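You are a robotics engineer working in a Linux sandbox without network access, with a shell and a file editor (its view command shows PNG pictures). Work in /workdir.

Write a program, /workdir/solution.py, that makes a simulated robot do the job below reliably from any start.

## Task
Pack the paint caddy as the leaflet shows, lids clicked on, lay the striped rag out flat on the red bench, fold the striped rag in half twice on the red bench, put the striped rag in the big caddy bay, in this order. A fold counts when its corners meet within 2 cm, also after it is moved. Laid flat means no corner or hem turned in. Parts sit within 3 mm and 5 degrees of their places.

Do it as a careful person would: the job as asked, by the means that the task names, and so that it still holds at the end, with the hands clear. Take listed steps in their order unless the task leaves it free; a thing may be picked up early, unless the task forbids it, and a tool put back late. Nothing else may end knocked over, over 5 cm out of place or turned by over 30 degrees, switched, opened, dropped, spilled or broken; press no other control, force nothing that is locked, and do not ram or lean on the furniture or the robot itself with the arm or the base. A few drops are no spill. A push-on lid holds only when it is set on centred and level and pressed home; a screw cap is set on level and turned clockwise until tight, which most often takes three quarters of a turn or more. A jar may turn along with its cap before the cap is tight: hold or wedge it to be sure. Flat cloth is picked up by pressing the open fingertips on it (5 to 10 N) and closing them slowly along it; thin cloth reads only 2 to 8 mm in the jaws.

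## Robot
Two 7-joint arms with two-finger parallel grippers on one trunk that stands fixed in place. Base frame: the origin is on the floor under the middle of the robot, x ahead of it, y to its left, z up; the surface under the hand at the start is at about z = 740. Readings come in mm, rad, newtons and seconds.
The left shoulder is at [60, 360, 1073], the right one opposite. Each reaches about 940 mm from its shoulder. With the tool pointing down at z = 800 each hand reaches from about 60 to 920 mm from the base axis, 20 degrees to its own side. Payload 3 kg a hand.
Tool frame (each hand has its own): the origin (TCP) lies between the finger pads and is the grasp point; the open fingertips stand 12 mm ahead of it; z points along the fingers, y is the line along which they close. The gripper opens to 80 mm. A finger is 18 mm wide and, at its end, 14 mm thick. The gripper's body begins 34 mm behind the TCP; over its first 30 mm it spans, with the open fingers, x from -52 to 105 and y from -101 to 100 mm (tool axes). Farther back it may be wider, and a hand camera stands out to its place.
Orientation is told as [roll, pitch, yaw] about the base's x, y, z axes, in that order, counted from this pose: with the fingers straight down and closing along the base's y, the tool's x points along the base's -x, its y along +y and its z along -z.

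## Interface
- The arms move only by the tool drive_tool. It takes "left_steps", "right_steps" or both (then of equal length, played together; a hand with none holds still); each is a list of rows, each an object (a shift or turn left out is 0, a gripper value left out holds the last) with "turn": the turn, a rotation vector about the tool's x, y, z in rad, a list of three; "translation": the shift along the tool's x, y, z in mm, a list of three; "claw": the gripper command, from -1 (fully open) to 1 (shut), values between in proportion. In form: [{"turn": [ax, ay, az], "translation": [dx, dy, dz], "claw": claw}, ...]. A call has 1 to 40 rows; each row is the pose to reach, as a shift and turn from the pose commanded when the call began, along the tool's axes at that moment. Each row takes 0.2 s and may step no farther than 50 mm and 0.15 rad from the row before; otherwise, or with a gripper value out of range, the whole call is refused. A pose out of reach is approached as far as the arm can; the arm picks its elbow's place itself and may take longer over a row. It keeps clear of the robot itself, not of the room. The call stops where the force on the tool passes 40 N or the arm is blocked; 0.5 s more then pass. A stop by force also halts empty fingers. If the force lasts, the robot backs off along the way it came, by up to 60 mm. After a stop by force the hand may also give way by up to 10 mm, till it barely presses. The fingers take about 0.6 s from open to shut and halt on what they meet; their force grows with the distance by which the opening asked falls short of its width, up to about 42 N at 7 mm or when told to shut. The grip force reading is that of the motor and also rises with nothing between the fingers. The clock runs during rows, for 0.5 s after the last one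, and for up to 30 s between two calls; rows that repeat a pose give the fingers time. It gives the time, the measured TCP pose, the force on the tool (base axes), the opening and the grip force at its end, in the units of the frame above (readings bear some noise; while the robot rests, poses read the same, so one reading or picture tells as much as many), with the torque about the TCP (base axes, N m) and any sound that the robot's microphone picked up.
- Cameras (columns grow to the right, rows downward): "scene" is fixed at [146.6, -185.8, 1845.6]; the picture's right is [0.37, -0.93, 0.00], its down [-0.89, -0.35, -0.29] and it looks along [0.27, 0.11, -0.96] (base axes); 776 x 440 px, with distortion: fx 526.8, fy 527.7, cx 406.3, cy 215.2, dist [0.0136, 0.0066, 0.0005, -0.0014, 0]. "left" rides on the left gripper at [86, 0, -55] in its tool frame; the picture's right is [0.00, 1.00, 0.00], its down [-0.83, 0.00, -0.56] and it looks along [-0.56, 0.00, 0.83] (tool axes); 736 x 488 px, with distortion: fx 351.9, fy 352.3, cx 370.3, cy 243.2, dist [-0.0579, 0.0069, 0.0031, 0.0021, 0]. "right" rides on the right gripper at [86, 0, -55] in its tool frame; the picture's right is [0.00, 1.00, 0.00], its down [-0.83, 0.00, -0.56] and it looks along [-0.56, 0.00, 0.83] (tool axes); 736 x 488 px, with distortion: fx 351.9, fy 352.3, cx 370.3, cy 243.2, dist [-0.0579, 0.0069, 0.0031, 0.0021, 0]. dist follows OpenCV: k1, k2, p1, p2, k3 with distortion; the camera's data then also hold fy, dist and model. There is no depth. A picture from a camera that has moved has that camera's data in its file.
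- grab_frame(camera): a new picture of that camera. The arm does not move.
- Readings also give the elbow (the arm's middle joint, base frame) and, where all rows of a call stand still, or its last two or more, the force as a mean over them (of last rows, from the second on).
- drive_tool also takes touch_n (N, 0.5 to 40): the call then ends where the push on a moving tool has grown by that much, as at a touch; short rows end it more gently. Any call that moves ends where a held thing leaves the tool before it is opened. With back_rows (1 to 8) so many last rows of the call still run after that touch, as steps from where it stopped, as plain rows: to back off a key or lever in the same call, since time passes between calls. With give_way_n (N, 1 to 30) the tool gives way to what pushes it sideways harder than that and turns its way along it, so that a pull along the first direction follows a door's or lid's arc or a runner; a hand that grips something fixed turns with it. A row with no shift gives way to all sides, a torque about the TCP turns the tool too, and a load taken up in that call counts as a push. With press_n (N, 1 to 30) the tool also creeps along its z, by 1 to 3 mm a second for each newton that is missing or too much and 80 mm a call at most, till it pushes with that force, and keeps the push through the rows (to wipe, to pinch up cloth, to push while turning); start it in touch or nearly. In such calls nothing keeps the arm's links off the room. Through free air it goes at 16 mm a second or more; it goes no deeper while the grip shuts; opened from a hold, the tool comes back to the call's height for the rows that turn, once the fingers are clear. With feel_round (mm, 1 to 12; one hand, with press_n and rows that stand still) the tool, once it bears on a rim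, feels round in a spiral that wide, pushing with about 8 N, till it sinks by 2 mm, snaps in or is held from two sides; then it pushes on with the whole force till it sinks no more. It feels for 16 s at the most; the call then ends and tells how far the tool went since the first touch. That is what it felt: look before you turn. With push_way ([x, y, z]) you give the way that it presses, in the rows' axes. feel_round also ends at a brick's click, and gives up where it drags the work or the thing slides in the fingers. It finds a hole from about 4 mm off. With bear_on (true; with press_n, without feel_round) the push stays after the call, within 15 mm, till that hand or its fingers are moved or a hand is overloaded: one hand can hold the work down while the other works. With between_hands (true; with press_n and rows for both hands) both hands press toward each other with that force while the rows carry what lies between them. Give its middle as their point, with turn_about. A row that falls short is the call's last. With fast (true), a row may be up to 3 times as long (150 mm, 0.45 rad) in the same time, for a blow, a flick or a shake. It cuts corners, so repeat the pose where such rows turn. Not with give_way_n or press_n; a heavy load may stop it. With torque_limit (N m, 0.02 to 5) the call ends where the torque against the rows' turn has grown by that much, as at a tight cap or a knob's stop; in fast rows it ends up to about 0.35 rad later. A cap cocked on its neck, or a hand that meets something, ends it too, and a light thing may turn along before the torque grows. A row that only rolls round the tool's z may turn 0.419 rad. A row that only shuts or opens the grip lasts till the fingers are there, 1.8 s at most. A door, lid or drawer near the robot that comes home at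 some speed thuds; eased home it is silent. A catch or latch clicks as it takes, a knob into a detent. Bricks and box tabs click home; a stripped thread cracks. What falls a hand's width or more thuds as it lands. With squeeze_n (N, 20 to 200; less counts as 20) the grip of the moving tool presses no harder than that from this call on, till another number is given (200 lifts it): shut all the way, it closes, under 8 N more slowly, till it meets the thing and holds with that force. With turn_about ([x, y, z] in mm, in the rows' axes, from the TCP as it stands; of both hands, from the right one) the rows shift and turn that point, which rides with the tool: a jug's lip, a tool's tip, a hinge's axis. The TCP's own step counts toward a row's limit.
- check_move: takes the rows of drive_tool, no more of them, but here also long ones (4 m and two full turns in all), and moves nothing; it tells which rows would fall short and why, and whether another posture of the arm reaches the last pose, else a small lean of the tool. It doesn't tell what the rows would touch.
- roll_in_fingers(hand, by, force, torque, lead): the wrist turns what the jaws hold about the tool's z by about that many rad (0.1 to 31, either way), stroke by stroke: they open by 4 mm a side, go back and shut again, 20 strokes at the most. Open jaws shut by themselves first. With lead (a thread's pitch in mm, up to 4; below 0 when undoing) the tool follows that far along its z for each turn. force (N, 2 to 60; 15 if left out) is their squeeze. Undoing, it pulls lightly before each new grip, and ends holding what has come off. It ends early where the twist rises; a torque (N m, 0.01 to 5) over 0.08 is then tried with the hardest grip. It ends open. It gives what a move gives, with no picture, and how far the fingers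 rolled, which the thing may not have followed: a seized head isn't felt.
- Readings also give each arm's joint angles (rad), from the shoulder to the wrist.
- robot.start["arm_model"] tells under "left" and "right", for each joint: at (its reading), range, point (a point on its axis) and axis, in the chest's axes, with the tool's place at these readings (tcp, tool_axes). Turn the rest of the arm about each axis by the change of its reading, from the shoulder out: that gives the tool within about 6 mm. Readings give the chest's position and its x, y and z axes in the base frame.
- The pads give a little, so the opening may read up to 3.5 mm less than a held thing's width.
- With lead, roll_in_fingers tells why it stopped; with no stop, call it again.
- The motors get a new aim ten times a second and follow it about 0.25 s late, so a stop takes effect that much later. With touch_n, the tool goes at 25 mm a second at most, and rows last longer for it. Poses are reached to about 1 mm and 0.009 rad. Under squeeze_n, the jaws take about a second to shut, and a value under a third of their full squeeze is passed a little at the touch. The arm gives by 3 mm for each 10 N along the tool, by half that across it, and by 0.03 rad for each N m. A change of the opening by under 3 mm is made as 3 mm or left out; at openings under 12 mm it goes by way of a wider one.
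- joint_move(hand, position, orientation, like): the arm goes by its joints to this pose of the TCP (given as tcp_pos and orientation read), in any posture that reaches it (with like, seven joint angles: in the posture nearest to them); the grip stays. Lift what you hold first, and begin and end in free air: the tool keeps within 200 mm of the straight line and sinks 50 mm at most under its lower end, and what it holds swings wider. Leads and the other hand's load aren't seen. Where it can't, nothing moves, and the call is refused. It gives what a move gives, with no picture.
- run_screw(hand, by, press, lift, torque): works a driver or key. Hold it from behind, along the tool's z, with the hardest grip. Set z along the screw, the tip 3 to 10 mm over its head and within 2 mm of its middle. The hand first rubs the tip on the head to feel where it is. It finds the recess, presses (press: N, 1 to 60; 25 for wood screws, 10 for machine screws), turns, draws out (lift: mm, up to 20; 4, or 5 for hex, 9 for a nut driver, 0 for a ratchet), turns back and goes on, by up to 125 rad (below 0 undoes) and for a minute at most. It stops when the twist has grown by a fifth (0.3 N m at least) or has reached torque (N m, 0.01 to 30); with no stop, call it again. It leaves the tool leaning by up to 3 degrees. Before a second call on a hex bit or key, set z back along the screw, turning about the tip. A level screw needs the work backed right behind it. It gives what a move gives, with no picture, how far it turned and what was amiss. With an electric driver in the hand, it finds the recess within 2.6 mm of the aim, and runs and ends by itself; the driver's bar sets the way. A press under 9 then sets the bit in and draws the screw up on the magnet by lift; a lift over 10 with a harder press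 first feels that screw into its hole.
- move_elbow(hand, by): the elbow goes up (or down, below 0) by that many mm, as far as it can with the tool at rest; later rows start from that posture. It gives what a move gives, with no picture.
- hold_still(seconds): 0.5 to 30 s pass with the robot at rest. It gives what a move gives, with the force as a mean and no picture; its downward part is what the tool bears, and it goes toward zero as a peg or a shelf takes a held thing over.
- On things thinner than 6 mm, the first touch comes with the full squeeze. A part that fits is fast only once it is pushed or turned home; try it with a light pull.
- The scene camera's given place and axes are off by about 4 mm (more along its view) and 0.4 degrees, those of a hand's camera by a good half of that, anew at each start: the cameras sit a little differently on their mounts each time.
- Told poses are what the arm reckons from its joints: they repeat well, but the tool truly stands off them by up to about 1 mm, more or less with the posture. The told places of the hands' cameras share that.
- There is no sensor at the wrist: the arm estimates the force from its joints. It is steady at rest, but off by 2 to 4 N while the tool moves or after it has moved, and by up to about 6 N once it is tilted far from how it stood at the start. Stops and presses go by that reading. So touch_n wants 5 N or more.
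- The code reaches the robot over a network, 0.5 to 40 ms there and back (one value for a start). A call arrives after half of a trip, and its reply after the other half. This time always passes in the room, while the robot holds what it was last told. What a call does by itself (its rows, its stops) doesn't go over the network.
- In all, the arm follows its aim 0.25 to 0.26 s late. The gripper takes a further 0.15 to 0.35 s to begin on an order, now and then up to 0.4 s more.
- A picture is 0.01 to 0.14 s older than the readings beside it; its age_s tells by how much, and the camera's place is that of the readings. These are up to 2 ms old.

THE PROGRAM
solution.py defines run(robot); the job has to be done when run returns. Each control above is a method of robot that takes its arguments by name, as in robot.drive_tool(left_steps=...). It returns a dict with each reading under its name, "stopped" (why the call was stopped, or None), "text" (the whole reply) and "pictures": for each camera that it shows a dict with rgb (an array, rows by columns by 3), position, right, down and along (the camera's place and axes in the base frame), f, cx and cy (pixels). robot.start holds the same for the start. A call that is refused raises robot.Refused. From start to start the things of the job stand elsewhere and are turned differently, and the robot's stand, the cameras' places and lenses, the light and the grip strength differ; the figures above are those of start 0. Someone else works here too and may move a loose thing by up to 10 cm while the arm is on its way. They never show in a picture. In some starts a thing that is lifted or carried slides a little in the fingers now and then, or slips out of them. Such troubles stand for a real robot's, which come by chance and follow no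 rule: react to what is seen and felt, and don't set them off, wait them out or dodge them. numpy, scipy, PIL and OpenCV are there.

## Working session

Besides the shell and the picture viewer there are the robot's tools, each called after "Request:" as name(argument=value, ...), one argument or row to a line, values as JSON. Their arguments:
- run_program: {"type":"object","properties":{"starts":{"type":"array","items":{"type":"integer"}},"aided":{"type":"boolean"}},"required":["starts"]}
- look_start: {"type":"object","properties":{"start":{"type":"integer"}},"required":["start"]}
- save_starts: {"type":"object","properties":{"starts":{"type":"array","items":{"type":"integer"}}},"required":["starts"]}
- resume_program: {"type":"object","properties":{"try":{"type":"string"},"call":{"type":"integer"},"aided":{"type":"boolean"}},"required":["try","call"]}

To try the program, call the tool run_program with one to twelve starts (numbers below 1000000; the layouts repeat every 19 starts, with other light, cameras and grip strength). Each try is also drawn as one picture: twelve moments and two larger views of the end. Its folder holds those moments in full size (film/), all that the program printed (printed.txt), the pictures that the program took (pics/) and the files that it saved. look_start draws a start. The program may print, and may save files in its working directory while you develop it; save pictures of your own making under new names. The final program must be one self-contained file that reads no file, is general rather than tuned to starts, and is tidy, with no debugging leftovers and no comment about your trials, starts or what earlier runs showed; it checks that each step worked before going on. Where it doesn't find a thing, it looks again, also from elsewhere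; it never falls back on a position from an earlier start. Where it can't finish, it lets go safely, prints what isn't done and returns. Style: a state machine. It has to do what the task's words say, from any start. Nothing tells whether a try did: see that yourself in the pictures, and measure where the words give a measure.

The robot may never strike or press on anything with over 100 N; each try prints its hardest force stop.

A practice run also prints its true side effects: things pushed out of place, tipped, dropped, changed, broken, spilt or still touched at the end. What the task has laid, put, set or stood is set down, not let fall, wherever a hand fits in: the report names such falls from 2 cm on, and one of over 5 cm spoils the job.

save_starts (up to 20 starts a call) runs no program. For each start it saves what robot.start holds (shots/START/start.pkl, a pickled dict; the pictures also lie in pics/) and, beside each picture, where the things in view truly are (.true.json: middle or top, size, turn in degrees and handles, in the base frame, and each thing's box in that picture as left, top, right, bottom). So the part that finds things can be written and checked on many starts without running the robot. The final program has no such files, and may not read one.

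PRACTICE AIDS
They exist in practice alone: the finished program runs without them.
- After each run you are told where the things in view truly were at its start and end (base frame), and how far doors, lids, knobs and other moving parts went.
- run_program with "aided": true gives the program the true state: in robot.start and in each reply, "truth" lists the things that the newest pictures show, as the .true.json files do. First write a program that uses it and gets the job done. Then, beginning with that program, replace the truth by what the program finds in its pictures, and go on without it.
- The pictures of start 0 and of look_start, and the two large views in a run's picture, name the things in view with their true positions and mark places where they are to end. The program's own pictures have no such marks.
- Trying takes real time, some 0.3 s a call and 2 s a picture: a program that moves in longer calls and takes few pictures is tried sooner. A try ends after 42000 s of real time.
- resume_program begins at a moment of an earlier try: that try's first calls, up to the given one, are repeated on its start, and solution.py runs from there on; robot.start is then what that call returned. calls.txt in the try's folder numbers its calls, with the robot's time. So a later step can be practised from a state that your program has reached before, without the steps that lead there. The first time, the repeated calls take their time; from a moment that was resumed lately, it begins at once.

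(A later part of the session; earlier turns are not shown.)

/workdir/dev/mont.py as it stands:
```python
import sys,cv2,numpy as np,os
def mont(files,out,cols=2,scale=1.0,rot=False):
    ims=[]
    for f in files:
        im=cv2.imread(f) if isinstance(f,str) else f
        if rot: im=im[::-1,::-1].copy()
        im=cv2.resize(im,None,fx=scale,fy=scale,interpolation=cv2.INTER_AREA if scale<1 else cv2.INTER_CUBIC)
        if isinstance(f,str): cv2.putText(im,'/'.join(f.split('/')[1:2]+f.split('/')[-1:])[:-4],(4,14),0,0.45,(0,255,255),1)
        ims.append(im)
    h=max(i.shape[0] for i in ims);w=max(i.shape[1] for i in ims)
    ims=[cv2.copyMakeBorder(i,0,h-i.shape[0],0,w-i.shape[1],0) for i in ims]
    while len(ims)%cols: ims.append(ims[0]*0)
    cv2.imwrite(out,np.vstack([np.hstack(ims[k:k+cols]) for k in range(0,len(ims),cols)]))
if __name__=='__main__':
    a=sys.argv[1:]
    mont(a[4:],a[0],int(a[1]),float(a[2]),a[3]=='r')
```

View /workdir/runs/068_start299/film.png

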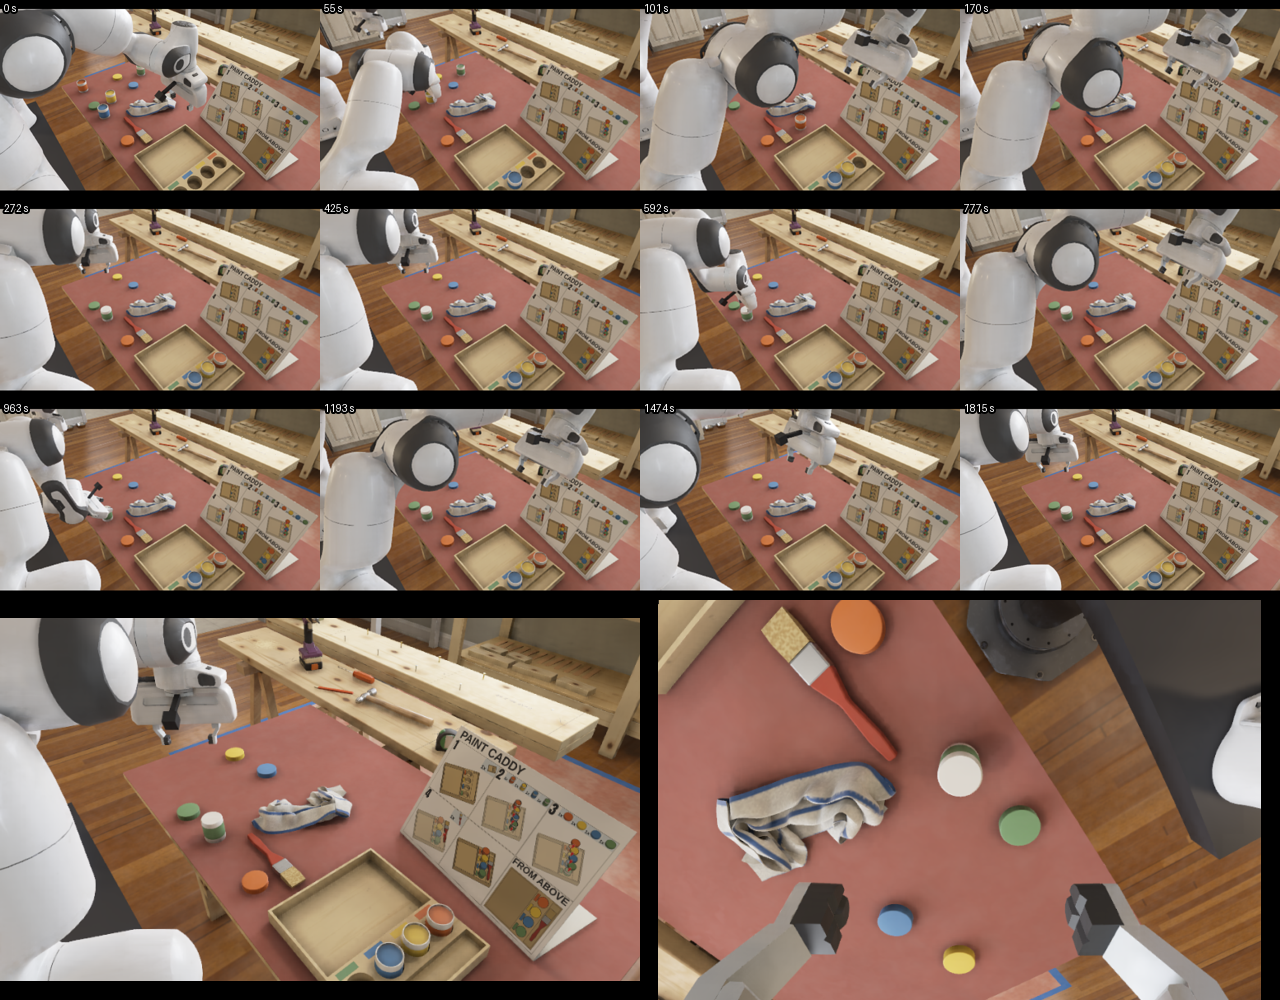

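```bash
cd /workdir; sed -n 1,330p parts/40_pack.py
```

```text
# ---------------------------------------------------------------- packing the caddy

PARTS = [(kind, paint) for kind in SIZES for paint in PAINTS] + [("brush", None)]
GRIP_POINT = {"pot": np.array([0, 0, 16.0]), "lid": np.array([0, 0, 6.5]), "brush": np.array([-22, 0, 7.5])}
GRIP_WIDTH = {"pot": 52.0, "lid": 58.0, "brush": 16.0}
OPEN_WIDTH = {"pot": JAW, "lid": JAW, "brush": 44.0}
PLACING = {"pot": State.SEAT_POT, "lid": State.FIT_LID, "brush": State.LAY_BRUSH}
LEANS = (0.0, 0.1, -0.1, 0.2, -0.2, 0.3, -0.3, 0.4, -0.4, 0.5)
# The part of the big bay from which the hand can take a thing past the walls and the lids.
BAY_FREE = ((-66.0, 70.0), (66.0, 84.0))
SPIRAL = [(0, 0), (0, 0), (1.8, 0), (-1.8, 0), (0, 1.8), (0, -1.8), (3.5, 0), (-3.5, 0)]


def title(name):
    return " ".join(word for word in name[::-1] if word)


def tool_for(load, middle, yaw, axis=UP):
    """The tool's pose that brings a held thing's middle to a place, and its axis to a direction."""
    axes = attitude(yaw)
    now = axes @ load.axes[:, 2]
    axes = turned(unit(np.cross(now, axis)) * math.acos(np.clip(now @ axis, -1, 1))) @ axes
    return middle - axes @ load.middle, axes


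def on_its_side(kind, paint, middle, yaw):
    return Thing(kind, paint, middle, turned(UP * yaw) @ turned([0, math.pi / 2, 0]))


class Packer:
    """The states that put pots, lids and brush into the caddy, in the leaflet's order."""

    def __init__(self, site):
        self.site, self.arms = site, site.arms
        self.name = self.hand = self.load = None
        self.surveys = itertools.count()
        self.doubtful, self.fallen = set(), set()
        self.tried = []

    # -- finding things

    def spot(self, views, name, middle, reach):
        """A thing that stands as it should, near this place in some pictures."""
        kind, paint = name
        if kind == "brush":
            z = self.site.ground(middle) if reach < 200 else BENCH_Z
            pose, score = find_pattern(views, BRUSH_PATTERN, z + 14, middle, reach)
            return Thing(kind, paint, at(pose, z + 8), turned(UP * pose[2])) if score > 0.45 else None
        best, top, z = None, 0.5 if kind == "pot" else 0.62, BENCH_Z + 0.7 * SIZES[kind][1]
        for view, xy in [(view, xy) for view in views for xy in paint_spots(view, paint, z, middle, reach)]:
            if not self.site.on_bench(xy, -10) or best and norm(best.middle[:2] - xy) < 25:
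                continue
            fits, ground = {}, self.site.ground(xy)
            for shape, (_, height) in SIZES.items():
                guess = view.onto(view.project(at(xy, z)), ground + 0.7 * height)[0]
                guess = Thing(shape, paint, at(guess, ground + height / 2))
                whole = [v for v in views if v is view or (v.classes_at(guess.outline()) != HIDDEN).mean() > 0.9]
                likeness = Likeness(whole, guess, 66, 2.0)
                thing, score = likeness.fit(guess, shifts(8, *LEVEL), 4)
                fits[shape] = score / len(whole), likeness.quality(thing), thing
            score, quality, thing = fits[kind]
            if score >= max(fit[0] for fit in fits.values()) and quality > top:
                best, top = thing, quality
        return best

    def hide_packed(self, view):
        self.site.hide_contents(view)
        for x, _ in HOLES.values():
            view.hide(placed(self.site.caddy, [at(xy, CADDY_TOP) for xy in patch(x - 25, x + 25, -48, -26, 2, 2)]))
        return view

    def overviews(self, count):
        return [view for _ in range(count) for view in self.site.overview(next(self.surveys))]

    def survey(self):
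        site = self.site
        views = self.overviews(2)
        if not site.find_furniture(views):
            raise Setback("the bench, the caddy or the leaflet is not to be seen")
        wanted = [name for name in PARTS if name not in site.packed]
        site.things = {name: thing for name in wanted if (thing := self.spot(views, name, site.bench, 700))}
        self.doubtful |= set(wanted) - set(site.things)
        site.map_bench(views)
        for hand in HANDS[::-1]:
            if hand not in site.mounts:
                site.calibrate_camera(hand)
        return State.CHOOSE

    def choose(self):
        site = self.site
        left = [name for name in PARTS if name not in site.packed]
        if not left:
            return State.CHECK_CADDY
        step = [name for name in left if name[0] == left[0][0]]

        def order(name):
            if name in self.doubtful:
                return -1.0
            if 0.0 not in self.leans_at_goal(name):
                return 0.0
            return norm(site.things[name].middle - SHOULDER["right"])

        self.name = min(step, key=order)
        return State.SEARCH if self.name in self.doubtful else State.PICK

    def likely_spots(self, views):
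        """A few places, well apart, where the thing may lie; first those on which the pictures agree best."""
        site, (kind, paint), z = self.site, self.name, BENCH_Z + 22

        def paint_shown(xy):
            seen = np.array([view.classes_at(Grid(xy, 32, 2.0).level(z)) for view in views])
            return (seen == PAINTS[paint]).sum() / ((seen != HIDDEN).sum() + seen[0].size)

        if kind == "brush":
            poses = [find_pattern([view], BRUSH_PATTERN, z + 6, site.bench, 700) for view in views]
            seeds = [(score, pose[:2]) for pose, score in poses]
        else:
            seeds = [(paint_shown(xy), xy) for view in views for xy in paint_spots(view, paint, z, site.bench, 700)]
        spots = []
        for _, xy in sorted(seeds, key=lambda seed: -seed[0]):
            if site.on_bench(xy, -5) and all(norm(xy - spot) > 45 for spot in spots):
                spots.append(xy)
        return spots[:3]

    def search(self):
        """Find a thing that was dropped or lost from sight, however it lies."""
        site, kind = self.site, self.name[0]
        others = [thing for name, thing in site.things.items() if name != self.name and name not in self.doubtful]

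        def blanked(view):
            for other in others:
                view.hide(other.outline())
            return self.hide_packed(view)

        for xy in self.likely_spots([blanked(view) for view in self.overviews(3)]):
            hand = min(HANDS, key=lambda h: abs(stretch(h, at(xy, BENCH_Z)) - 380))
            outward = bearing(xy - SHOULDER[hand][:2])
            views = [blanked(site.look_at(hand, at(xy, BENCH_Z + 28), 290, attitude(outward, pitch, roll)))
                     for pitch, roll in ((0.75, 0.5), (0.75, -0.5), (0.05, 0.0))]
            thing = self.brush_as_it_lies(views, xy) if kind == "brush" else self.round_as_it_lies(views, xy)
            if thing:
                site.things[self.name] = thing
                self.doubtful.discard(self.name)
                if thing.tilt > 0.7:
                    self.fallen.add(self.name)
                goal = site.goal(self.name)
                if kind == "brush" and self.in_slot(thing):
                    return State.TRIM_BRUSH
                if kind == "pot" and norm(thing.middle - goal.middle) < 4 and thing.tilt < 0.1:
                    return self.packed()
                return State.NUDGE if norm(self.off_the_wall(thing)) > 8 and len(self.tried) % 5 < 4 else State.PICK
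        raise Setback(f"the {title(self.name)} is not to be seen")

    def round_as_it_lies(self, views, xy):
        kind, paint = self.name
        (radius, height), ground = SIZES[kind], self.site.ground(xy)
        standing = Thing(kind, paint, at(xy, ground + height / 2))
        guesses = [standing] + [on_its_side(kind, paint, at(xy, ground + radius), k * math.pi / 4) for k in range(8)]
        if kind == "pot":
            guesses.append(standing.moved(np.zeros(3), [math.pi, 0, 0]))
        likeness = Likeness(views, standing, 85, 2.5)
        thing, _ = max((likeness.fit(guess, shifts(12, *np.eye(3)) + turns(0.3, *np.eye(3)), 3) for guess in guesses),
                       key=lambda fit: fit[1])
        likeness = Likeness(views, thing, 56, 1.2)
        steps = shifts(3, *np.eye(3)) + turns(0.08, *np.eye(3))
        thing, _ = likeness.fit(thing, steps, 3)
        if kind == "pot":
            thing, _ = likeness.fit(likeness.mouth_end_on(thing), steps, 3)
        if likeness.quality(thing) < 0.55:
            return None
        axis = thing.axes[:, 2] * (-1 if kind == "lid" and thing.axes[2, 2] < 0 else 1)
        tilt = math.acos(np.clip(axis[2], -1, 1))
        resting = round(tilt / (math.pi / 2)) * math.pi / 2
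        tilt = resting if abs(tilt - resting) < 0.15 else tilt
        return Thing(kind, paint, thing.middle, turned(UP * bearing(axis)) @ turned([0, tilt, 0]))

    @staticmethod
    def brush_as_it_lies(views, xy):
        def score(change):
            trial = thing.moved(change[:3], change[3:])
            return sum(weight * table[view.classes_at(trial.middle + np.column_stack(
                [points, np.full(len(points), 6.0)]) @ trial.axes.T)].mean()
                       for view in views for points, table, weight in BRUSH_PATTERN)

        (pose, _), z = max(((find_pattern(views, BRUSH_PATTERN, z + 6, xy, 60), z)
                            for z in BENCH_Z + np.arange(8, 90, 12)), key=lambda found: found[0][1])
        thing = Thing("brush", None, at(pose, z), turned(UP * pose[2]))
        change, top = climb(score, np.zeros(6), shifts(6, *np.eye(3)) + turns(0.12, UP, thing.axes[:, 1]), 4)
        whole = len(views) * sum(weight for _, _, weight in BRUSH_PATTERN)
        return thing.moved(change[:3], change[3:]) if top > 0.45 * whole else None

    def in_slot(self, brush):
        goal = self.site.goal(brush.name)
        off = (brush.middle - goal.middle) @ goal.axes
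        return abs(off[1]) < 9 and abs(off[2]) < 6 and brush.axes[:, 0] @ goal.axes[:, 0] > 0.985

    def off_the_wall(self, thing):
        """The shift that makes room for the fingers round a thing that has fallen into the big bay or onto its rim."""
        local = within(self.site.caddy, thing.middle[:2])
        fallen = thing.kind != "pot" or thing.tilt > 0.7
        if not fallen or self.site.ground(thing.middle) == BENCH_Z or local[1] < HOLES["green"][1] + 30:
            return np.zeros(3)
        return at(placed(self.site.caddy, np.clip(local, *BAY_FREE)) - thing.middle[:2], 0)

    def nudge(self):
        """Slide a thing under the fingertips away from the walls of the big bay."""
        site, arms, thing = self.site, self.arms, self.site.things[self.name]
        axes = attitude(site.caddy[2], 0.0, -0.2)
        broadest = thing.middle + 28 * (thing.kind == "brush") * thing.axes[:, 0]
        place = at(broadest, thing.outline()[:, 2].max()) - TIP * axes[:, 2]
        self.tried.append(("right", place, axes))
        self.doubtful.add(self.name)
        site.go("right", site.lifted(place + 10 * UP, axes, 0), axes, opening=0)
        if not arms.move("right", at(place, CADDY_FLOOR + 16), touch_n=5):
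            raise Setback(f"the {title(self.name)} is not under the fingers")
        arms.move("right", arms.aim["right"][0] + self.off_the_wall(thing), speed=30, press_n=5)
        arms.move("right", arms.aim["right"][0] + 60 * UP)
        return State.SEARCH

    # -- planning grips

    def leans_at_goal(self, name):
        """The leans of the right hand with which it can put a thing in its place."""
        goal = self.site.goal(name)
        place = goal.middle + goal.axes @ GRIP_POINT[name[0]]
        leans = [lean for lean in LEANS if all(
            in_reach("right", place + UP * rise, attitude(self.site.caddy[2], lean)) for rise in (0, 40, 90))]
        return [lean for lean in leans if abs(lean - leans[0]) < 0.11]

    def best_grip(self, hand, thing, leans, spare=0.0):
        """The clearest pose in which a hand can take a thing, leaning by one of these angles."""
        points = self.site.obstacles(thing.name)
        points = np.vstack([points[np.linalg.norm((points - thing.middle)[:, :2], axis=1) < 260], np.zeros(3)])
        opening, best, top = OPEN_WIDTH[thing.kind], None, -np.inf
        spins = (0.0,) if thing.kind == "brush" else np.arange(32) * math.pi / 16
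        for lean in leans:
            for spin in spins:
                axes = thing.axes @ attitude(spin, lean)
                place = thing.middle + thing.axes @ (GRIP_POINT[thing.kind] * (abs(lean) < 1))
                rise = self.site.ground(thing.middle) + 2 - lowest_of_hand(place, axes, opening)
                if thing.middle[2] > self.site.ground(thing.middle) and rise > 0:
                    place = place + UP * rise
                if axes[2, 2] > -0.45 or rise > 9 and thing.middle[2] > self.site.ground(thing.middle):
                    continue
                if not (in_reach(hand, place, axes, spare) and in_reach(hand, place + 90 * UP, axes)):
                    continue
                room = clearance(place, axes, opening, points)
                merit = min(room, 12) - 30 * abs(lean) - 3 * abs(angles(hand, place, axes)[0][0])
                merit -= 8 * sum(h == hand and norm(p - place) < 25 and norm(turn_between(a, axes)) < 0.4
                                 for h, p, a in self.tried)
                if merit > top and (room > 0 or thing.tilt < 0.7 or abs(lean) > 1):
                    best, top = (place, axes), merit
        return best

    def plan(self, thing):
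        """Which hand takes a thing and how, and whether it can go straight to its place from there."""
        failures = sum(hand == "right" and norm(place - thing.middle) < 45 for hand, place, _ in self.tried)
        nearer = sorted(HANDS, key=lambda hand: stretch(hand, thing.middle))
        if thing.tilt < 0.7 and thing.middle[1] < 260 and (failures < 2 or nearer[0] == "right"):
            grip = self.best_grip("right", thing, self.leans_at_goal(thing.name), 15)
            if grip:
                return "right", grip, True
        reverse = Thing(thing.kind, thing.paint, thing.middle - 44 * thing.axes[:, 0], thing.axes @ turned(UP * math.pi))
        ways = [(thing, LEANS), (thing, (-0.55, -0.65)), (thing, (-1.57, -1.3, -1.1, -2.1, -2.5, -2.6))]
        for shape, leans in [(thing, LEANS), (reverse, LEANS)] if thing.kind == "brush" else ways:
            for hand in nearer:
                grip = self.best_grip(hand, shape, leans)
                if grip and (grip[1][2, 2] < -0.9 or self.arms.allows(hand, self.site.way(hand, *grip))):
                    return hand, grip, False
        raise Setback(f"the {title(thing.name)} is out of reach")

    # -- taking and carrying

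    def pick(self):
        site, arms, name = self.site, self.arms, self.name
        kind = name[0]
        for _ in range(5):
            thing = site.things[name]
            hand, (place, axes), direct = self.plan(thing)
            rise = thing.outline()[:, 2].max() + 16 + TIP - place[2] + (45 if kind == "brush" else 0)
            self.tried.append((hand, place, axes))
            site.go(hand, site.lifted(place + UP * rise, axes, OPEN_WIDTH[kind]), axes, opening=OPEN_WIDTH[kind])
            seen = self.see_again(hand, thing)
            if seen is None:
                self.tried.pop()
                self.look_around(hand, thing)
                continue
            site.things[name] = seen
            if seen.axes[:, 2] @ thing.axes[:, 2] < 0:
                self.tried.pop()
                continue
            turn = seen.axes @ thing.axes.T
            place, axes = seen.middle + turn @ (place - thing.middle), turn @ axes
            arms.move(hand, site.lifted(at(place, seen.outline()[:, 2].max() + 4 + TIP), axes, OPEN_WIDTH[kind]), axes)
            if arms.move(hand, place, touch_n=9) and arms.place(hand)[2] > place[2] + 4:
                raise Setback(f"the fingers met something on their way to the {title(name)}")
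            if len(self.tried) < 4 and not self.between_fingers(hand, seen):
                self.look_around(hand, seen)
                continue
            arms.jaws([hand], [GRIP_WIDTH[kind] + 4, max(GRIP_WIDTH[kind] - 10, 0)])
            self.hand, self.load = hand, seen.held(*arms.pose(hand))
            self.load.middle[1] -= (self.load.middle + self.load.axes @ GRIP_POINT[kind])[1]
            self.check_grip()
            self.tried.pop()
            del site.things[name]
            return PLACING[kind] if direct else State.SET_DOWN
        raise Setback(f"the {title(name)} was not where it had been seen")

    def see_again(self, hand, thing):
        """The thing as a close picture shows it, if it still lies about where it did."""
        view = self.site.look(hand)
        if thing.kind == "brush":
            z, yaw = thing.middle[2], bearing(thing.axes[:, 0])
            pose, score = match_pattern([view], BRUSH_PATTERN, z + 6, thing.middle, 12,
                                        yaw + np.radians(np.arange(-5, 5.1, 0.5)), 1.0)
            if thing.tilt > 0.06:
                return thing if score > 0.2 else None
            pose, _, agreement = fit_edges(view, pose, BRUSH_EDGES + [0, 0, z, 0, 0])
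            seen = Thing("brush", None, at(pose, z), turned(UP * pose[2]))
            return seen if score > 0.45 and agreement > 0.6 and norm(seen.middle - thing.middle) < 11 else None
        likeness = Likeness([view], thing, 62, 1.6)
        seen, _ = likeness.fit(thing, shifts(4, *LEVEL), 2)
        seen, agreement = seen.snapped(view, shifts(1, *LEVEL))
        if likeness.quality(seen) < 0.45 or agreement < 0.35 or norm(seen.middle - thing.middle) > 14:
            return None
        return likeness.mouth_end_on(seen) if thing.kind == "pot" and thing.name in self.fallen else seen

    def between_fingers(self, hand, thing):
```

```bash
cd /workdir; cp -r runs/068_start299 data/ ; sed -n 330,470p parts/40_pack.py; awk '{ if ($2=="s:") printf "%s:%s ", $1, $3; else print "\n" $0 }' runs/068_start299/printed.txt | sed -n 5,22p | cut -c1-200; grep Setback runs/068_start299/printed.txt | sort | uniq -c; grep -c SEARCH runs/068_start299/printed.txt; awk '$2>155 && $2<300' runs/068_start299/calls.txt | tr '\n' ';' | sed 's/ s drive_tool/d/g; s/ s grab_frame/P/g'
```

```text
    def between_fingers(self, hand, thing):
        view = self.site.look(hand)
        if thing.kind == "brush":
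            handle = thing.middle + np.outer(np.linspace(-70, -10, 12), thing.axes[:, 0]) + 5 * UP
            ferrule = view.classes_at(thing.middle + np.outer([29, 32, 35], thing.axes[:, 0]) + 7 * UP)
            return (view.classes_at(handle) == RED).mean() > 0.4 or (ferrule == WHITE).any() or fit_edges(
                view, np.array([*thing.middle[:2], bearing(thing.axes[:, 0])]),
                BRUSH_EDGES + [0, 0, thing.middle[2], 0, 0])[1][1] > 10
        seen, agreement = thing.snapped(view, shifts(1, *LEVEL))
        return agreement > 0.3 and norm(seen.middle - thing.middle) < 4.5

    def look_around(self, hand, thing):
        """Rise and look for a thing that is no longer where it was."""
        outward = bearing(thing.middle - SHOULDER[hand])
        view = self.site.look_at(hand, thing.middle + at(40 * heading(outward), 0), 370, attitude(outward, 0.2))
        seen = self.spot([self.hide_packed(view)], thing.name, thing.middle, 150)
        if seen is None:
            raise Setback(f"the {title(thing.name)} is no longer where it was")
        self.site.things[thing.name] = seen

    def holding(self):
        return self.load is not None and -5 < self.arms.width(self.hand) - GRIP_WIDTH[self.load.kind] < 5

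    def check_grip(self):
        if not self.holding():
            raise Setback(f"the {title(self.name)} is not in the fingers")

    def see_load(self, view):
        """Note from a picture how a pot or lid sits in the fingers; it may have slid."""
        self.check_grip()
        place, axes = self.arms.pose(self.hand)
        thing = self.load.carried(place, axes)
        if thing.kind == "brush":
            return thing
        freedoms = shifts(1, *axes.T) + turns(0.02, axes[:, 1])
        seen, agreement = thing.snapped(view, freedoms)
        if agreement < 0.7 or norm(seen.middle - thing.middle) > 6:
            steps = shifts(4, axes[:, 0], axes[:, 2], view.axes[2]) + turns(0.1, axes[:, 1])
            likeness = Likeness([view], thing, 72, 1.5)
            guesses = [likeness.fit(thing.moved(slide * axes[:, 2], np.zeros(3)), steps, 3)[0] for slide in (0, 10, 20)]
            guesses += [thing.moved(*np.split(sign * 1.5 * step, 2)) for step in steps for sign in (-1, 1)]
            seen, agreement = max([(seen, agreement)] + [guess.snapped(view, freedoms) for guess in guesses],
                                  key=lambda fit: fit[1] + likeness.quality(fit[0]))
        level, level_agreement = thing.snapped(view, shifts(1, *LEVEL))
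        if level_agreement > agreement - 0.08:
            seen, agreement = level, level_agreement
        if agreement > 0.45:
            self.load = seen.held(place, axes)
        return self.load.carried(place, axes)

    def release(self, rise):
        place = self.arms.aim[self.hand][0]
        self.arms.jaws([self.hand], [min(self.arms.width(self.hand) + (8 if self.name[0] == "brush" else 20), JAW)])
        self.load = None
        self.arms.move(self.hand, place + UP * rise)

    def resting_poses(self):
        """Free places on the bench, the best first, where the held thing can be put for its next grip."""
        site, hand, load = self.site, self.hand, self.load
        grid, kind = site.grid, load.kind
        free = site.bare.copy()
        if hand == "left":
            seen = site.look("right").classes_at(grid.level(BENCH_Z))
            in_sight = ndimage.distance_transform_edt(ndimage.binary_closing(np.isin(seen, BARE))) * grid.cell
        else:
            in_sight = np.zeros(free.shape)
        for thing in site.things.values():
            free[tuple(np.round((thing.outline()[:, :2] - grid.origin) / grid.cell).astype(int).T)] = False
        room = ndimage.distance_transform_edt(free & (site.beside_caddy(grid.xy) > 6)) * grid.cell
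        spans = {h: stretch(h, grid.level(BENCH_Z + 20)) for h in HANDS}
        merit = np.minimum(room, 140 if kind == "brush" else 77) + 0.4 * np.minimum(in_sight, 40)
        merit -= 0.05 * abs(spans["right"] - 450)
        for _, place, _ in self.tried:
            merit -= 30 * (np.linalg.norm(grid.xy - place[:2], axis=2) < 50)
        merit[(room < 42) | (spans[hand] > WRIST_FAR + 30) | (site.beside_leaflet(grid.xy) < 110)] = -np.inf
        upright = load.axes[2, 2] < -0.7
        while merit.max() > -np.inf:
            xy = grid.xy[np.unravel_index(merit.argmax(), merit.shape)]
            merit[np.linalg.norm(grid.xy - xy, axis=2) < 25] = -np.inf
            for yaw in (0.0, -0.6, 0.6, -1.2, 1.2, -1.8, 1.8, -2.4, 2.4, 3.1):
                if upright:
                    height = BRUSH_THICK if kind == "brush" else SIZES[kind][1]
                    place, axes = tool_for(load, at(xy, BENCH_Z + height / 2), yaw)
                else:
                    axis = unit(at(attitude(yaw) @ load.axes[:, 2], 0))
                    place, axes = tool_for(load, at(xy, BENCH_Z + SIZES[kind][0]), yaw, axis)
                thing = load.carried(place, axes)
                if not (in_reach(hand, place, axes, 10) and in_reach(hand, place + 90 * UP, axes)
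                        and grid.read(room, thing.outline()).min() > 10
                        and clearance(place, axes, OPEN_WIDTH[kind], site.obstacles()) > 6):
                    continue
                if upright:
                    if xy[1] < 250 and self.best_grip("right", thing, self.leans_at_goal(thing.name), 25):
                        yield place, axes
                    if kind != "brush":
                        break
                elif any(stretch(h, thing.middle) < 520 and thing.axes[:2, 2] @ unit(xy - SHOULDER[h][:2]) > 0.85
                         and self.best_grip(h, thing, (-0.55,), 25) for h in HANDS):
                    yield place, axes

    def set_down(self):
        """Put the held thing on the bench, where it can be gripped as its place in the caddy needs."""
        site, arms, hand = self.site, self.arms, self.hand
        for place, axes in self.resting_poses():
            self.tried.append((hand, place, axes))
            aim = self.load.carried(place, axes)
            site.go(hand, place + 34 * UP, axes, self.load)
            self.see_load(site.look(hand))
            place, axes = tool_for(self.load, aim.middle, bearing(axes[:, 1]) - math.pi / 2, aim.axes[:, 2])
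            above = arms.aim[hand][0]
            touched = arms.travel({hand: [(above, axes), (at(above, place[2] - 12), axes)]}, speed=15, touch_n=6)
            if touched and arms.place(hand)[2] < place[2] + 5 * len(self.tried) ** 2:
                self.tried.pop()
                site.things[self.name] = aim
                self.release(aim.outline()[:, 2].max() + 15 + TIP - arms.place(hand)[2])
                return State.PICK
            raise Setback(f"the {title(self.name)} did not come to rest on the bench")
        raise Setback(f"there is no room to set the {title(self.name)} down")

    # -- putting things in their places

    def bring_over(self, rise, offset=(0, 0)):
        """Hold the thing this high over its place, as a close picture shows both; gives the pose that seats it."""
        site, arms = self.site, self.arms

        def seat():
            goal = site.goal(self.name)
            skew = bearing(FINGERS_DOWN @ self.load.axes[:, 0]) if self.name[0] == "brush" else 0.0
            return tool_for(self.load, goal.middle + goal.axes @ at(offset, 0), site.caddy[2] - skew)

        unmoved = False
        for _ in range(4):
            place, axes = seat()
            if norm((place - arms.aim["right"][0])[:2]) > 8:
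                site.go("right", place + UP * rise, axes, self.load)
            else:
                arms.travel({"right": [(at(arms.aim["right"][0], place[2] + rise), axes), (place + UP * rise, axes)]})
            view = site.look("right")
            if site.confirm_caddy(view, self.see_load(view)) or unmoved:
                return seat()
            unmoved = self.find_caddy_again() < 2.5
158:RECOVER 160:SURVEY 164:CHOOSE 164:SEARCH 182:PICK 
Setback: the green pot is not in the fingers
189:RECOVER 193:SURVEY 198:CHOOSE 198:SEARCH 213:PICK 224:SET_DOWN 236:PICK 242:SET_DOWN 253:PICK 
Setback: the green pot is no longer where it was
267:RECOVER 272:SURVEY 277:CHOOSE 277:PICK 
Setback: the green pot is no longer where it was
293:RECOVER 293:SURVEY 299:CHOOSE 299:PICK 
Setback: the green pot is no longer where it was
316:RECOVER 316:SURVEY 321:CHOOSE 321:PICK 
Setback: the green pot is no longer where it was
337:RECOVER 337:SURVEY 342:CHOOSE 342:PICK 
Setback: the green pot is no longer where it was
358:RECOVER 358:SURVEY 364:CHOOSE 364:PICK 
Setback: the green pot is no longer where it was
379:RECOVER 379:SURVEY 386:CHOOSE 386:PICK 
Setback: the green pot is no longer where it was
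402:RECOVER 402:SURVEY 408:CHOOSE 408:PICK 
Setback: the green pot is no longer where it was
     72 Setback: the green pot is no longer where it was
      1 Setback: the green pot is not in the fingers
      1 Setback: the move was stopped (stopped in row 4 (right hand): the held thing left the tool; the commanded pose is now the measured one)
      1 Setback: the move was stopped (stopped in row 5 (left hand): the held thing left the tool; the commanded pose is now the measured one)
3
112 155.1d;113 155.1P;114 156.6d;115 156.6P;116 158.5d;117 159.6d;118 162.7d;119 162.7P;120 162.7P;121 164.4d;122 164.4P;123 164.4P;124 169.7d;125 169.7P;126 169.7P;127 172.3d;128 172.3P;129 172.3P;130 174.7d;131 174.7P;132 174.7P;133 177.3d;134 177.3P;135 179.7d;136 179.7P;137 181.9d;138 181.9P;139 182.8 s check_move;140 184.4d;141 184.4P;142 185.4d;143 187.7d;144 187.7P;145 189.4d;146 190.6d;147 192.7d;148 195.5d;149 195.5P;150 195.6P;151 198.1d;152 198.1P;153 198.1P;154 201.6d;155 201.6P;156 201.6P;157 204.7d;158 204.7P;159 204.8P;160 206.6d;161 206.6P;162 206.6P;163 208.7d;164 208.7P;165 211.1d;166 211.1P;167 213.2d;168 213.2P;169 214.2 s check_move;170 219.3d;171 219.3P;172 220.2d;173 222.5d;174 222.5P;175 224.1d;176 224.1P;177 229.8d;178 229.8P;179 233.8d;180 234.9d;181 236.0d;182 236.0 s check_move;183 237.5d;184 237.5P;185 238.3d;186 240.4d;187 240.4P;188 242.3d;189 242.3P;190 247.4d;191 247.5P;192 250.5d;193 252.0d;194 252.9d;195 256.5d;196 256.5P;197 256.6 s check_move;198 256.7 s check_move;199 262.8d;200 262.8P;201 267.1d;202 267.1P;203 271.7 s joint_move;204 274.0d;205 274.0P;206 274.0P;207 276.6d;208 276.6P;209 276.6P;210 282.7d;211 282.8P;212 282.9 s check_move;213 283.0 s check_move;214 289.1d;215 289.1P;216 293.4d;217 293.5P;218 297.0d;219 297.0P;220 297.0P;221 299.3d;222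 299.3P;223 299.3P;
```

```bash
cd /workdir; awk '/^class Thing/,/^def find_pattern|^BRUSH/' parts/20_sight.py | head -190
```

```text
class Thing:
    """A pot, lid or brush: its middle, and its axes as columns (z is up when it stands)."""

    def __init__(self, kind, paint, middle, axes=np.eye(3)):
        self.kind, self.paint = kind, paint
        self.middle, self.axes = np.array(middle, float), axes

    @property
    def name(self):
        return self.kind, self.paint

    @property
    def tilt(self):
        return math.acos(np.clip(self.axes[2, 2], -1, 1))

    def moved(self, shift, turn=np.zeros(3)):
        return Thing(self.kind, self.paint, self.middle + shift, turned(turn) @ self.axes)

    def carried(self, place, axes):
        """The thing, given in a tool's frame, in the base frame."""
        return Thing(self.kind, self.paint, place + axes @ self.middle, axes @ self.axes)

    def held(self, place, axes):
        """The thing in the frame of a tool at this pose."""
        return self.carried(-axes.T @ place, axes.T)

    def _pierce(self, eye, rays, radius):
        """Heights along the axis at which rays enter and leave a tube, and which of them meet it."""
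        eye, rays = (eye - self.middle) @ self.axes, rays @ self.axes
        a = rays[:, 0] ** 2 + rays[:, 1] ** 2 + 1e-9
        b = rays[:, :2] @ eye[:2]
        room = b * b - a * (eye[:2] @ eye[:2] - radius ** 2)
        root = np.sqrt(np.maximum(room, 0))
        return eye[2] + rays[:, 2] * (-b - root) / a, eye[2] + rays[:, 2] * (-b + root) / a, room > 0

    def covers(self, eye, rays, grown=0.0):
        radius, height = SIZES[self.kind]
        enter, leave, met = self._pierce(eye, rays, radius + grown)
        half = height / 2 + grown
        return met & (np.minimum(enter, leave) < half) & (np.maximum(enter, leave) > -half)

    def render(self, eye, rays):
        """What each ray should show: a painted side, a glossy top, plain white, or the ring just around."""
        radius, height = SIZES[self.kind]
        parts = np.where(self.covers(eye, rays, 3.0), RING, BLANK)
        body = self.covers(eye, rays)
        enter = self._pierce(eye, rays, radius)[0]
        parts[body] = PAINTED
        if self.kind == "lid":
            parts[body & (abs(enter) > height / 2)] = GLOSSY
            return parts
        parts[body & (enter > POT_BAND[1])] = PLAIN
        parts[body & (enter < POT_BAND[0])] = BLANK
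        enter, leave, met = self._pierce(eye, rays, radius - 2.5)
        mouth = met & (enter > height / 2) & (leave < height / 2)
        parts[mouth] = np.where(leave[mouth] < height / 2 - 7, GLOSSY, BLANK)
        return parts

    def contours(self, eye):
        """Points of its edges as seen from this place, and the edges' directions, in its own frame."""
        radius, height = SIZES[self.kind]
        eye = (eye - self.middle) @ self.axes
        facing, span = bearing(eye), math.acos(min(radius / norm(eye[:2]), 1.0))
        far, near = np.arange(span, 2 * math.pi - span, 0.1), np.arange(0.15 - span, span - 0.15, 0.1)
        if self.kind == "pot":
            arcs = [(radius, height / 2, far), (radius - 2, height / 2, near)]
            arcs += [(radius, z, near) for z in POT_BAND]
        else:
            arcs = [(radius - 0.5, height / 2, far), (radius, -height / 2, near)]
        rows = [(*(r * heading(facing + a)), z, *heading(facing + a + math.pi / 2), 0)
                for r, z, angles in arcs for a in angles]
        rows += [(*(radius * heading(facing + a)), z, 0, 0, 1) for a in (-span, span) if span > 0.5
                 for z in np.arange(max(2 - height / 2, POT_BAND[0]), height / 2 - 1, 2.5)]
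        return np.array(rows)[:, :3], np.array(rows)[:, 3:]

    def snapped(self, view, freedoms, above=-np.inf):
        """The pose that these (shift, turn) freedoms give on a picture's edges, and the share that agree."""
        freedoms = np.array(freedoms)

        def posed(amounts):
            return self.moved(*np.split(amounts @ freedoms, 2))

        def errors(amounts):
            thing = posed(amounts)
            gaps = ((thing.middle + local @ thing.axes.T - seen) * normals).sum(axis=1)
            return np.concatenate([gaps[found], 0.3 * amounts])

        amounts = np.zeros(len(freedoms))
        for reach, loss in ((4.5, "soft_l1"), (3.0, "cauchy"), (2.0, "cauchy")):
            thing = posed(amounts)
            local, tangents = thing.contours(view.place)
            points = thing.middle + local @ thing.axes.T
            normals = np.cross(tangents @ thing.axes.T, points - view.place)
            normals /= np.linalg.norm(normals, axis=1)[:, None]
            seen, found = view.edges_near(points, normals, reach)
            shown = (view.classes_at(points) != HIDDEN) & (points[:, 2] > above)
            found &= shown
            amounts = least_squares(errors, amounts, loss=loss, f_scale=0.4).x
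        agreeing = np.sum(abs(errors(amounts)[:found.sum()]) < 0.8)
        return posed(amounts), agreeing / max(shown.sum(), 20)

    def outline(self):
        """Points over its top and rims, to keep clear of."""
        if self.kind == "brush":
            local = [(x, y, BRUSH_THICK / 2) for x, y in along_brush(-104, 104, 18, 0)]
        else:
            radius, height = SIZES[self.kind]
            local = [(*(r * heading(a)), z) for a in np.arange(20) * math.pi / 10
                     for r, z in ((radius, height / 2), (radius / 2, height / 2), (radius, 0), (radius, -height / 2))]
        return self.middle + np.array(local) @ self.axes.T


class Likeness:
    """Compares a pot or lid at trial poses with the pixels around a place in some pictures."""

    def __init__(self, views, thing, reach, grain):
        self.paint = PAINTS[thing.paint]
        self.table = np.stack([np.zeros(HIDDEN + 1), votes([self.paint]), votes([self.paint]), votes([WHITE]),
                               -0.5 * votes([self.paint], 0.0)])
        self.table[GLOSSY, GLARED[self.paint]] = -0.1
        self.table[PLAIN, TINTED[self.paint]] = 0.5
        self.table[PAINTED, WOOD] = 0.0 if self.paint == YELLOW else -1.0
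        self.samples = []
        for view in views:
            sight = unit(thing.middle - view.place)
            across = unit(np.cross(sight, view.axes[1]))
            offsets = Grid((0, 0), reach, grain).xy.reshape(-1, 2)
            offsets = offsets[np.linalg.norm(offsets, axis=1) <= reach]
            points = thing.middle + offsets @ np.array([across, np.cross(sight, across)])
            self.samples.append((view.place, points - view.place, view.classes_at(points)))

    def score(self, thing):
        return sum(self.table[thing.render(eye, rays), seen].sum() for eye, rays, seen in self.samples)

    def fit(self, thing, steps, rounds):
        """The best pose that steps of (shift, turn) lead to, and its score."""
        change, score = climb(lambda c: self.score(thing.moved(c[:3], c[3:])), np.zeros(6), steps, rounds)
        return thing.moved(change[:3], change[3:]), score

    def mouth_end_on(self, pot):
        """The pot, turned end for end if paint shows in its base or its mouth is all white."""
        def paint_in_mouth(thing):
            seen = np.concatenate([seen[thing.render(eye, rays) == GLOSSY] for eye, rays, seen in self.samples])
            return np.sum(seen == self.paint) - 0.25 * np.sum(seen == WHITE)

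        other = pot.moved(np.zeros(3), math.pi * pot.axes[:, 1])
        return other if paint_in_mouth(other) > paint_in_mouth(pot) + 25 else pot

    def quality(self, thing):
        """From 0 to 1: how surely the pictures show this thing at this pose."""
        parts = np.concatenate([thing.render(eye, rays) for eye, rays, _ in self.samples])
        seen = np.concatenate([seen for _, _, seen in self.samples])
        around = np.concatenate([thing.covers(eye, rays, 9.0) & ~thing.covers(eye, rays, 4.0)
                                 for eye, rays, _ in self.samples])

        def share(where, wanted):
            shown = seen[where & (seen != HIDDEN)]
            return float(np.isin(shown, wanted).mean()) if len(shown) > 0.45 * where.sum() else 0.0

        coloured = (parts == PAINTED) | (parts == GLOSSY)
        sure = share(coloured, self.paint)
        glared = share(parts == GLOSSY, GLARED[self.paint]) * np.sum(parts == GLOSSY) / max(coloured.sum(), 1)
        quality = sure + min(0.6 * glared, 4 * sure) - max(share(around, self.paint) - 0.25, 0.0)
        rim = share(parts == PLAIN, [WHITE] + TINTED[self.paint])
        return min(quality, 0.4 + rim) if thing.kind == "pot" else quality


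def shifts(step, *directions):
    return [np.concatenate([step * np.asarray(d, float), np.zeros(3)]) for d in directions]


def turns(step, *directions):
    return [np.concatenate([np.zeros(3), step * np.asarray(d, float)]) for d in directions]


LEVEL = np.eye(3)[:2]


def paint_spots(view, paint, z, middle, reach):
    """Places at the height z where a picture shows a blob of this paint, the likeliest first."""
    grid = Grid(middle, reach + 60, 4.0)
    seen = view.classes_at(grid.level(z))
    mask = (seen == PAINTS[paint]).astype(np.float32)
    blob = cv2.GaussianBlur(mask, (0, 0), 4) - cv2.GaussianBlur(mask, (0, 0), 12)
    ground = cv2.GaussianBlur(np.isin(seen, (BENCH, RED, WOOD)).astype(np.float32), (0, 0), 12)
    peaks = (blob > 0.22) & (blob == ndimage.maximum_filter(blob, 9)) & (ground > 0.15)
    peaks &= np.linalg.norm(grid.xy - middle[:2], axis=2) < reach
    return grid.xy[peaks][np.argsort(-(blob + 0.5 * ground)[peaks])][:5]
```

```bash
cd /workdir; cat dev/pm.sh dev/cam.py | head -50; python3 - <<'EOF'
import cv2,glob,numpy as np
ns=[164,166,168,171,174,178,184,187,191,196,200,202,211,215,217,205]
ims=[]
for n in ns:
    f=glob.glob(f'/workdir/data/068_start299/pics/{n:03d}_*.png')[0]; im=cv2.imread(f)[::-1,::-1]; im=cv2.resize(im,(442,293),interpolation=cv2.INTER_AREA); cv2.putText(im,f.split('/')[-1][:-4],(5,18),0,0.6,(0,255,255),2); ims.append(im)
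cv2.imwrite('/workdir/view/m299.png',np.vstack([np.hstack(ims[i:i+4]) for i in range(0,16,4)]))
EOF
sed -n '/def packed/,$p' parts/40_pack.py | sed -n '1,12p'; sed -n '/    def let_go/,$p' parts/40_pack.py; sed -n '/    def recover/,/^$/p' parts/40_pack.py
```

```text
#!/bin/bash
# pm.sh RUN out cols scale n1 n2 ...
cd /workdir; r=$1; o=$2; c=$3; s=$4; shift 4; f=""; for n in "$@"; do f="$f $(ls runs/$r/pics/$(printf %03d $n)_*.png)"; done; python3 dev/mont.py view/$o.png $c $s r $f
import numpy as np, cv2, json, pickle
class View:
    def __init__(s, pic):
        s.rgb = np.ascontiguousarray(np.asarray(pic['rgb'], np.uint8))
        s.pos = np.array(pic['position'], float)
        A = np.array([pic['right'], pic['down'], pic['along']], float)
        u, _, vt = np.linalg.svd(A); s.A = u @ vt
        s.K = np.array([[pic['f'], 0, pic['cx']], [0, pic.get('fy', pic['f']), pic['cy']], [0, 0, 1.]])
        s.dist = np.array(pic.get('dist', np.zeros(5)), float)
    def project(s, P):
        c = (np.asarray(P, float) - s.pos) @ s.A.T
        z = np.maximum(c[..., 2], 1e-3)
        x, y = np.clip(c[..., 0] / z, -2, 2), np.clip(c[..., 1] / z, -2, 2)
        k1, k2, p1, p2, k3 = s.dist
        r2 = x * x + y * y; g = 1 + r2 * (k1 + r2 * (k2 + r2 * k3))
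        xd = x * g + 2 * p1 * x * y + p2 * (r2 + 2 * x * x); yd = y * g + p1 * (r2 + 2 * y * y) + 2 * p2 * x * y
        return np.stack([s.K[0, 0] * xd + s.K[0, 2], s.K[1, 1] * yd + s.K[1, 2]], -1)
    def rays(s, uv):
        n = cv2.undistortPoints(np.asarray(uv, float).reshape(-1, 1, 2), s.K, s.dist).reshape(-1, 2)
        return np.c_[n, np.ones(len(n))] @ s.A
    def onz(s, uv, z):
        d = s.rays(uv); return s.pos + d * ((z - s.pos[2]) / d[:, 2])[:, None]
    def top(s, c, z, half, res):
        a = np.arange(-half, half + 1e-6, res)
        X, Y = np.meshgrid(c[0] - a, c[1] - a, indexing='ij')
        uv = s.project(np.stack([X, Y, np.full_like(X, z)], -1)).astype(np.float32)
        return cv2.remap(s.rgb, uv[..., 0], uv[..., 1], cv2.INTER_CUBIC)
def load(png):
    d = json.load(open(png[:-4] + '.json')); d['rgb'] = cv2.imread(png)[:, :, ::-1]
    return d
    def packed(self):
        self.site.packed.add(self.name)
        self.site.things.pop(self.name, None)
        self.doubtful.discard(self.name)
        self.tried.clear()
        return State.CHOOSE

    def check_caddy(self):
        site = self.site
        view = site.look_at("right", at(placed(site.caddy, (30, -60)), CADDY_TOP), 340, attitude(site.caddy[2], 0.45))
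        if not site.confirm_caddy(view):
            raise Setback("the caddy has moved")
    def let_go(self):
        """Lower what is still held till it rests on something, and open the fingers."""
        if self.holding():
            self.arms.move(self.hand, at(self.arms.aim[self.hand][0], BENCH_Z), touch_n=6)
            self.release(70)
    def recover(self):
        """After a setback: put down what is still held, else rise clear and look at everything anew."""
        if self.holding():
            self.arms.move(self.hand, self.arms.aim[self.hand][0] + 25 * UP)
            return State.SET_DOWN
        if self.load is not None:
            self.doubtful.add(self.name)
            self.load = None
        self.site.retreat()
        return State.SURVEY

Traceback (most recent call last):
  File "<stdin>", line 5, in <module>
IndexError: list index out of range
```

View /workdir/view/m299.png

```text
The path /workdir/view/m299.png does not exist. Please provide a valid path.
```

```bash
cd /workdir; ls data/068_start299/pics/*.png | xargs -n1 basename | sort -n | awk -F_ '$1>150 && $1<235' | tr '\n' ' '; cat data/068_start299/pics/025_right.json | tr -d ' \n'; python3 - <<'EOF'
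import cv2,glob,numpy as np,os
P=sorted([p for p in glob.glob('/workdir/data/068_start299/pics/*.png') if not os.path.basename(p).startswith('000')],key=lambda p:int(os.path.basename(p).split('_')[0]))
G=[int(l.split()[0]) for l in open('/workdir/data/068_start299/calls.txt') if 'grab_frame' in l]
print(len(P),len(G)); M=dict(zip(G,P))
ns=[164,166,168,171,174,178,184,187,191,196,200,202,211,215,217,205]
ims=[]
for n in ns:
    f=M[n]; im=cv2.imread(f)[::-1,::-1]; im=cv2.resize(im,(442,293),interpolation=cv2.INTER_AREA); cv2.putText(im,str(n)+f.split('_')[-1][:1],(5,18),0,0.6,(0,255,255),2); ims.append(im)
cv2.imwrite('/workdir/view/m299.png',np.vstack([np.hstack(ims[i:i+4]) for i in range(0,16,4)]))
EOF
```

```text
152_left.png 153_right.png 155_left.png 156_right.png 158_left.png 161_left.png 163_left.png 166_left.png 169_left.png 175_left.png 176_right.png 178_left.png 179_right.png 182_left.png 183_right.png 185_left.png 186_right.png 188_left.png 189_right.png 191_left.png 193_left.png 196_left.png 199_left.png 202_left.png 204_right.png 207_left.png 213_left.png 216_left.png 219_right.png 221_left.png 227_right.png 231_right.png 233_right.png {"position":[317.9,141.4,884.3],"right":[0.0025,1.0,0.001],"down":[0.8268,-0.0027,0.5624],"along":[0.5624,-0.0006,-0.8268],"f":351.9,"cx":370.3,"cy":243.2,"fy":352.3,"dist":[-0.0579,0.0069,0.0031,0.0021,0],"model":"radial","age_s":0.02}585 585
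```

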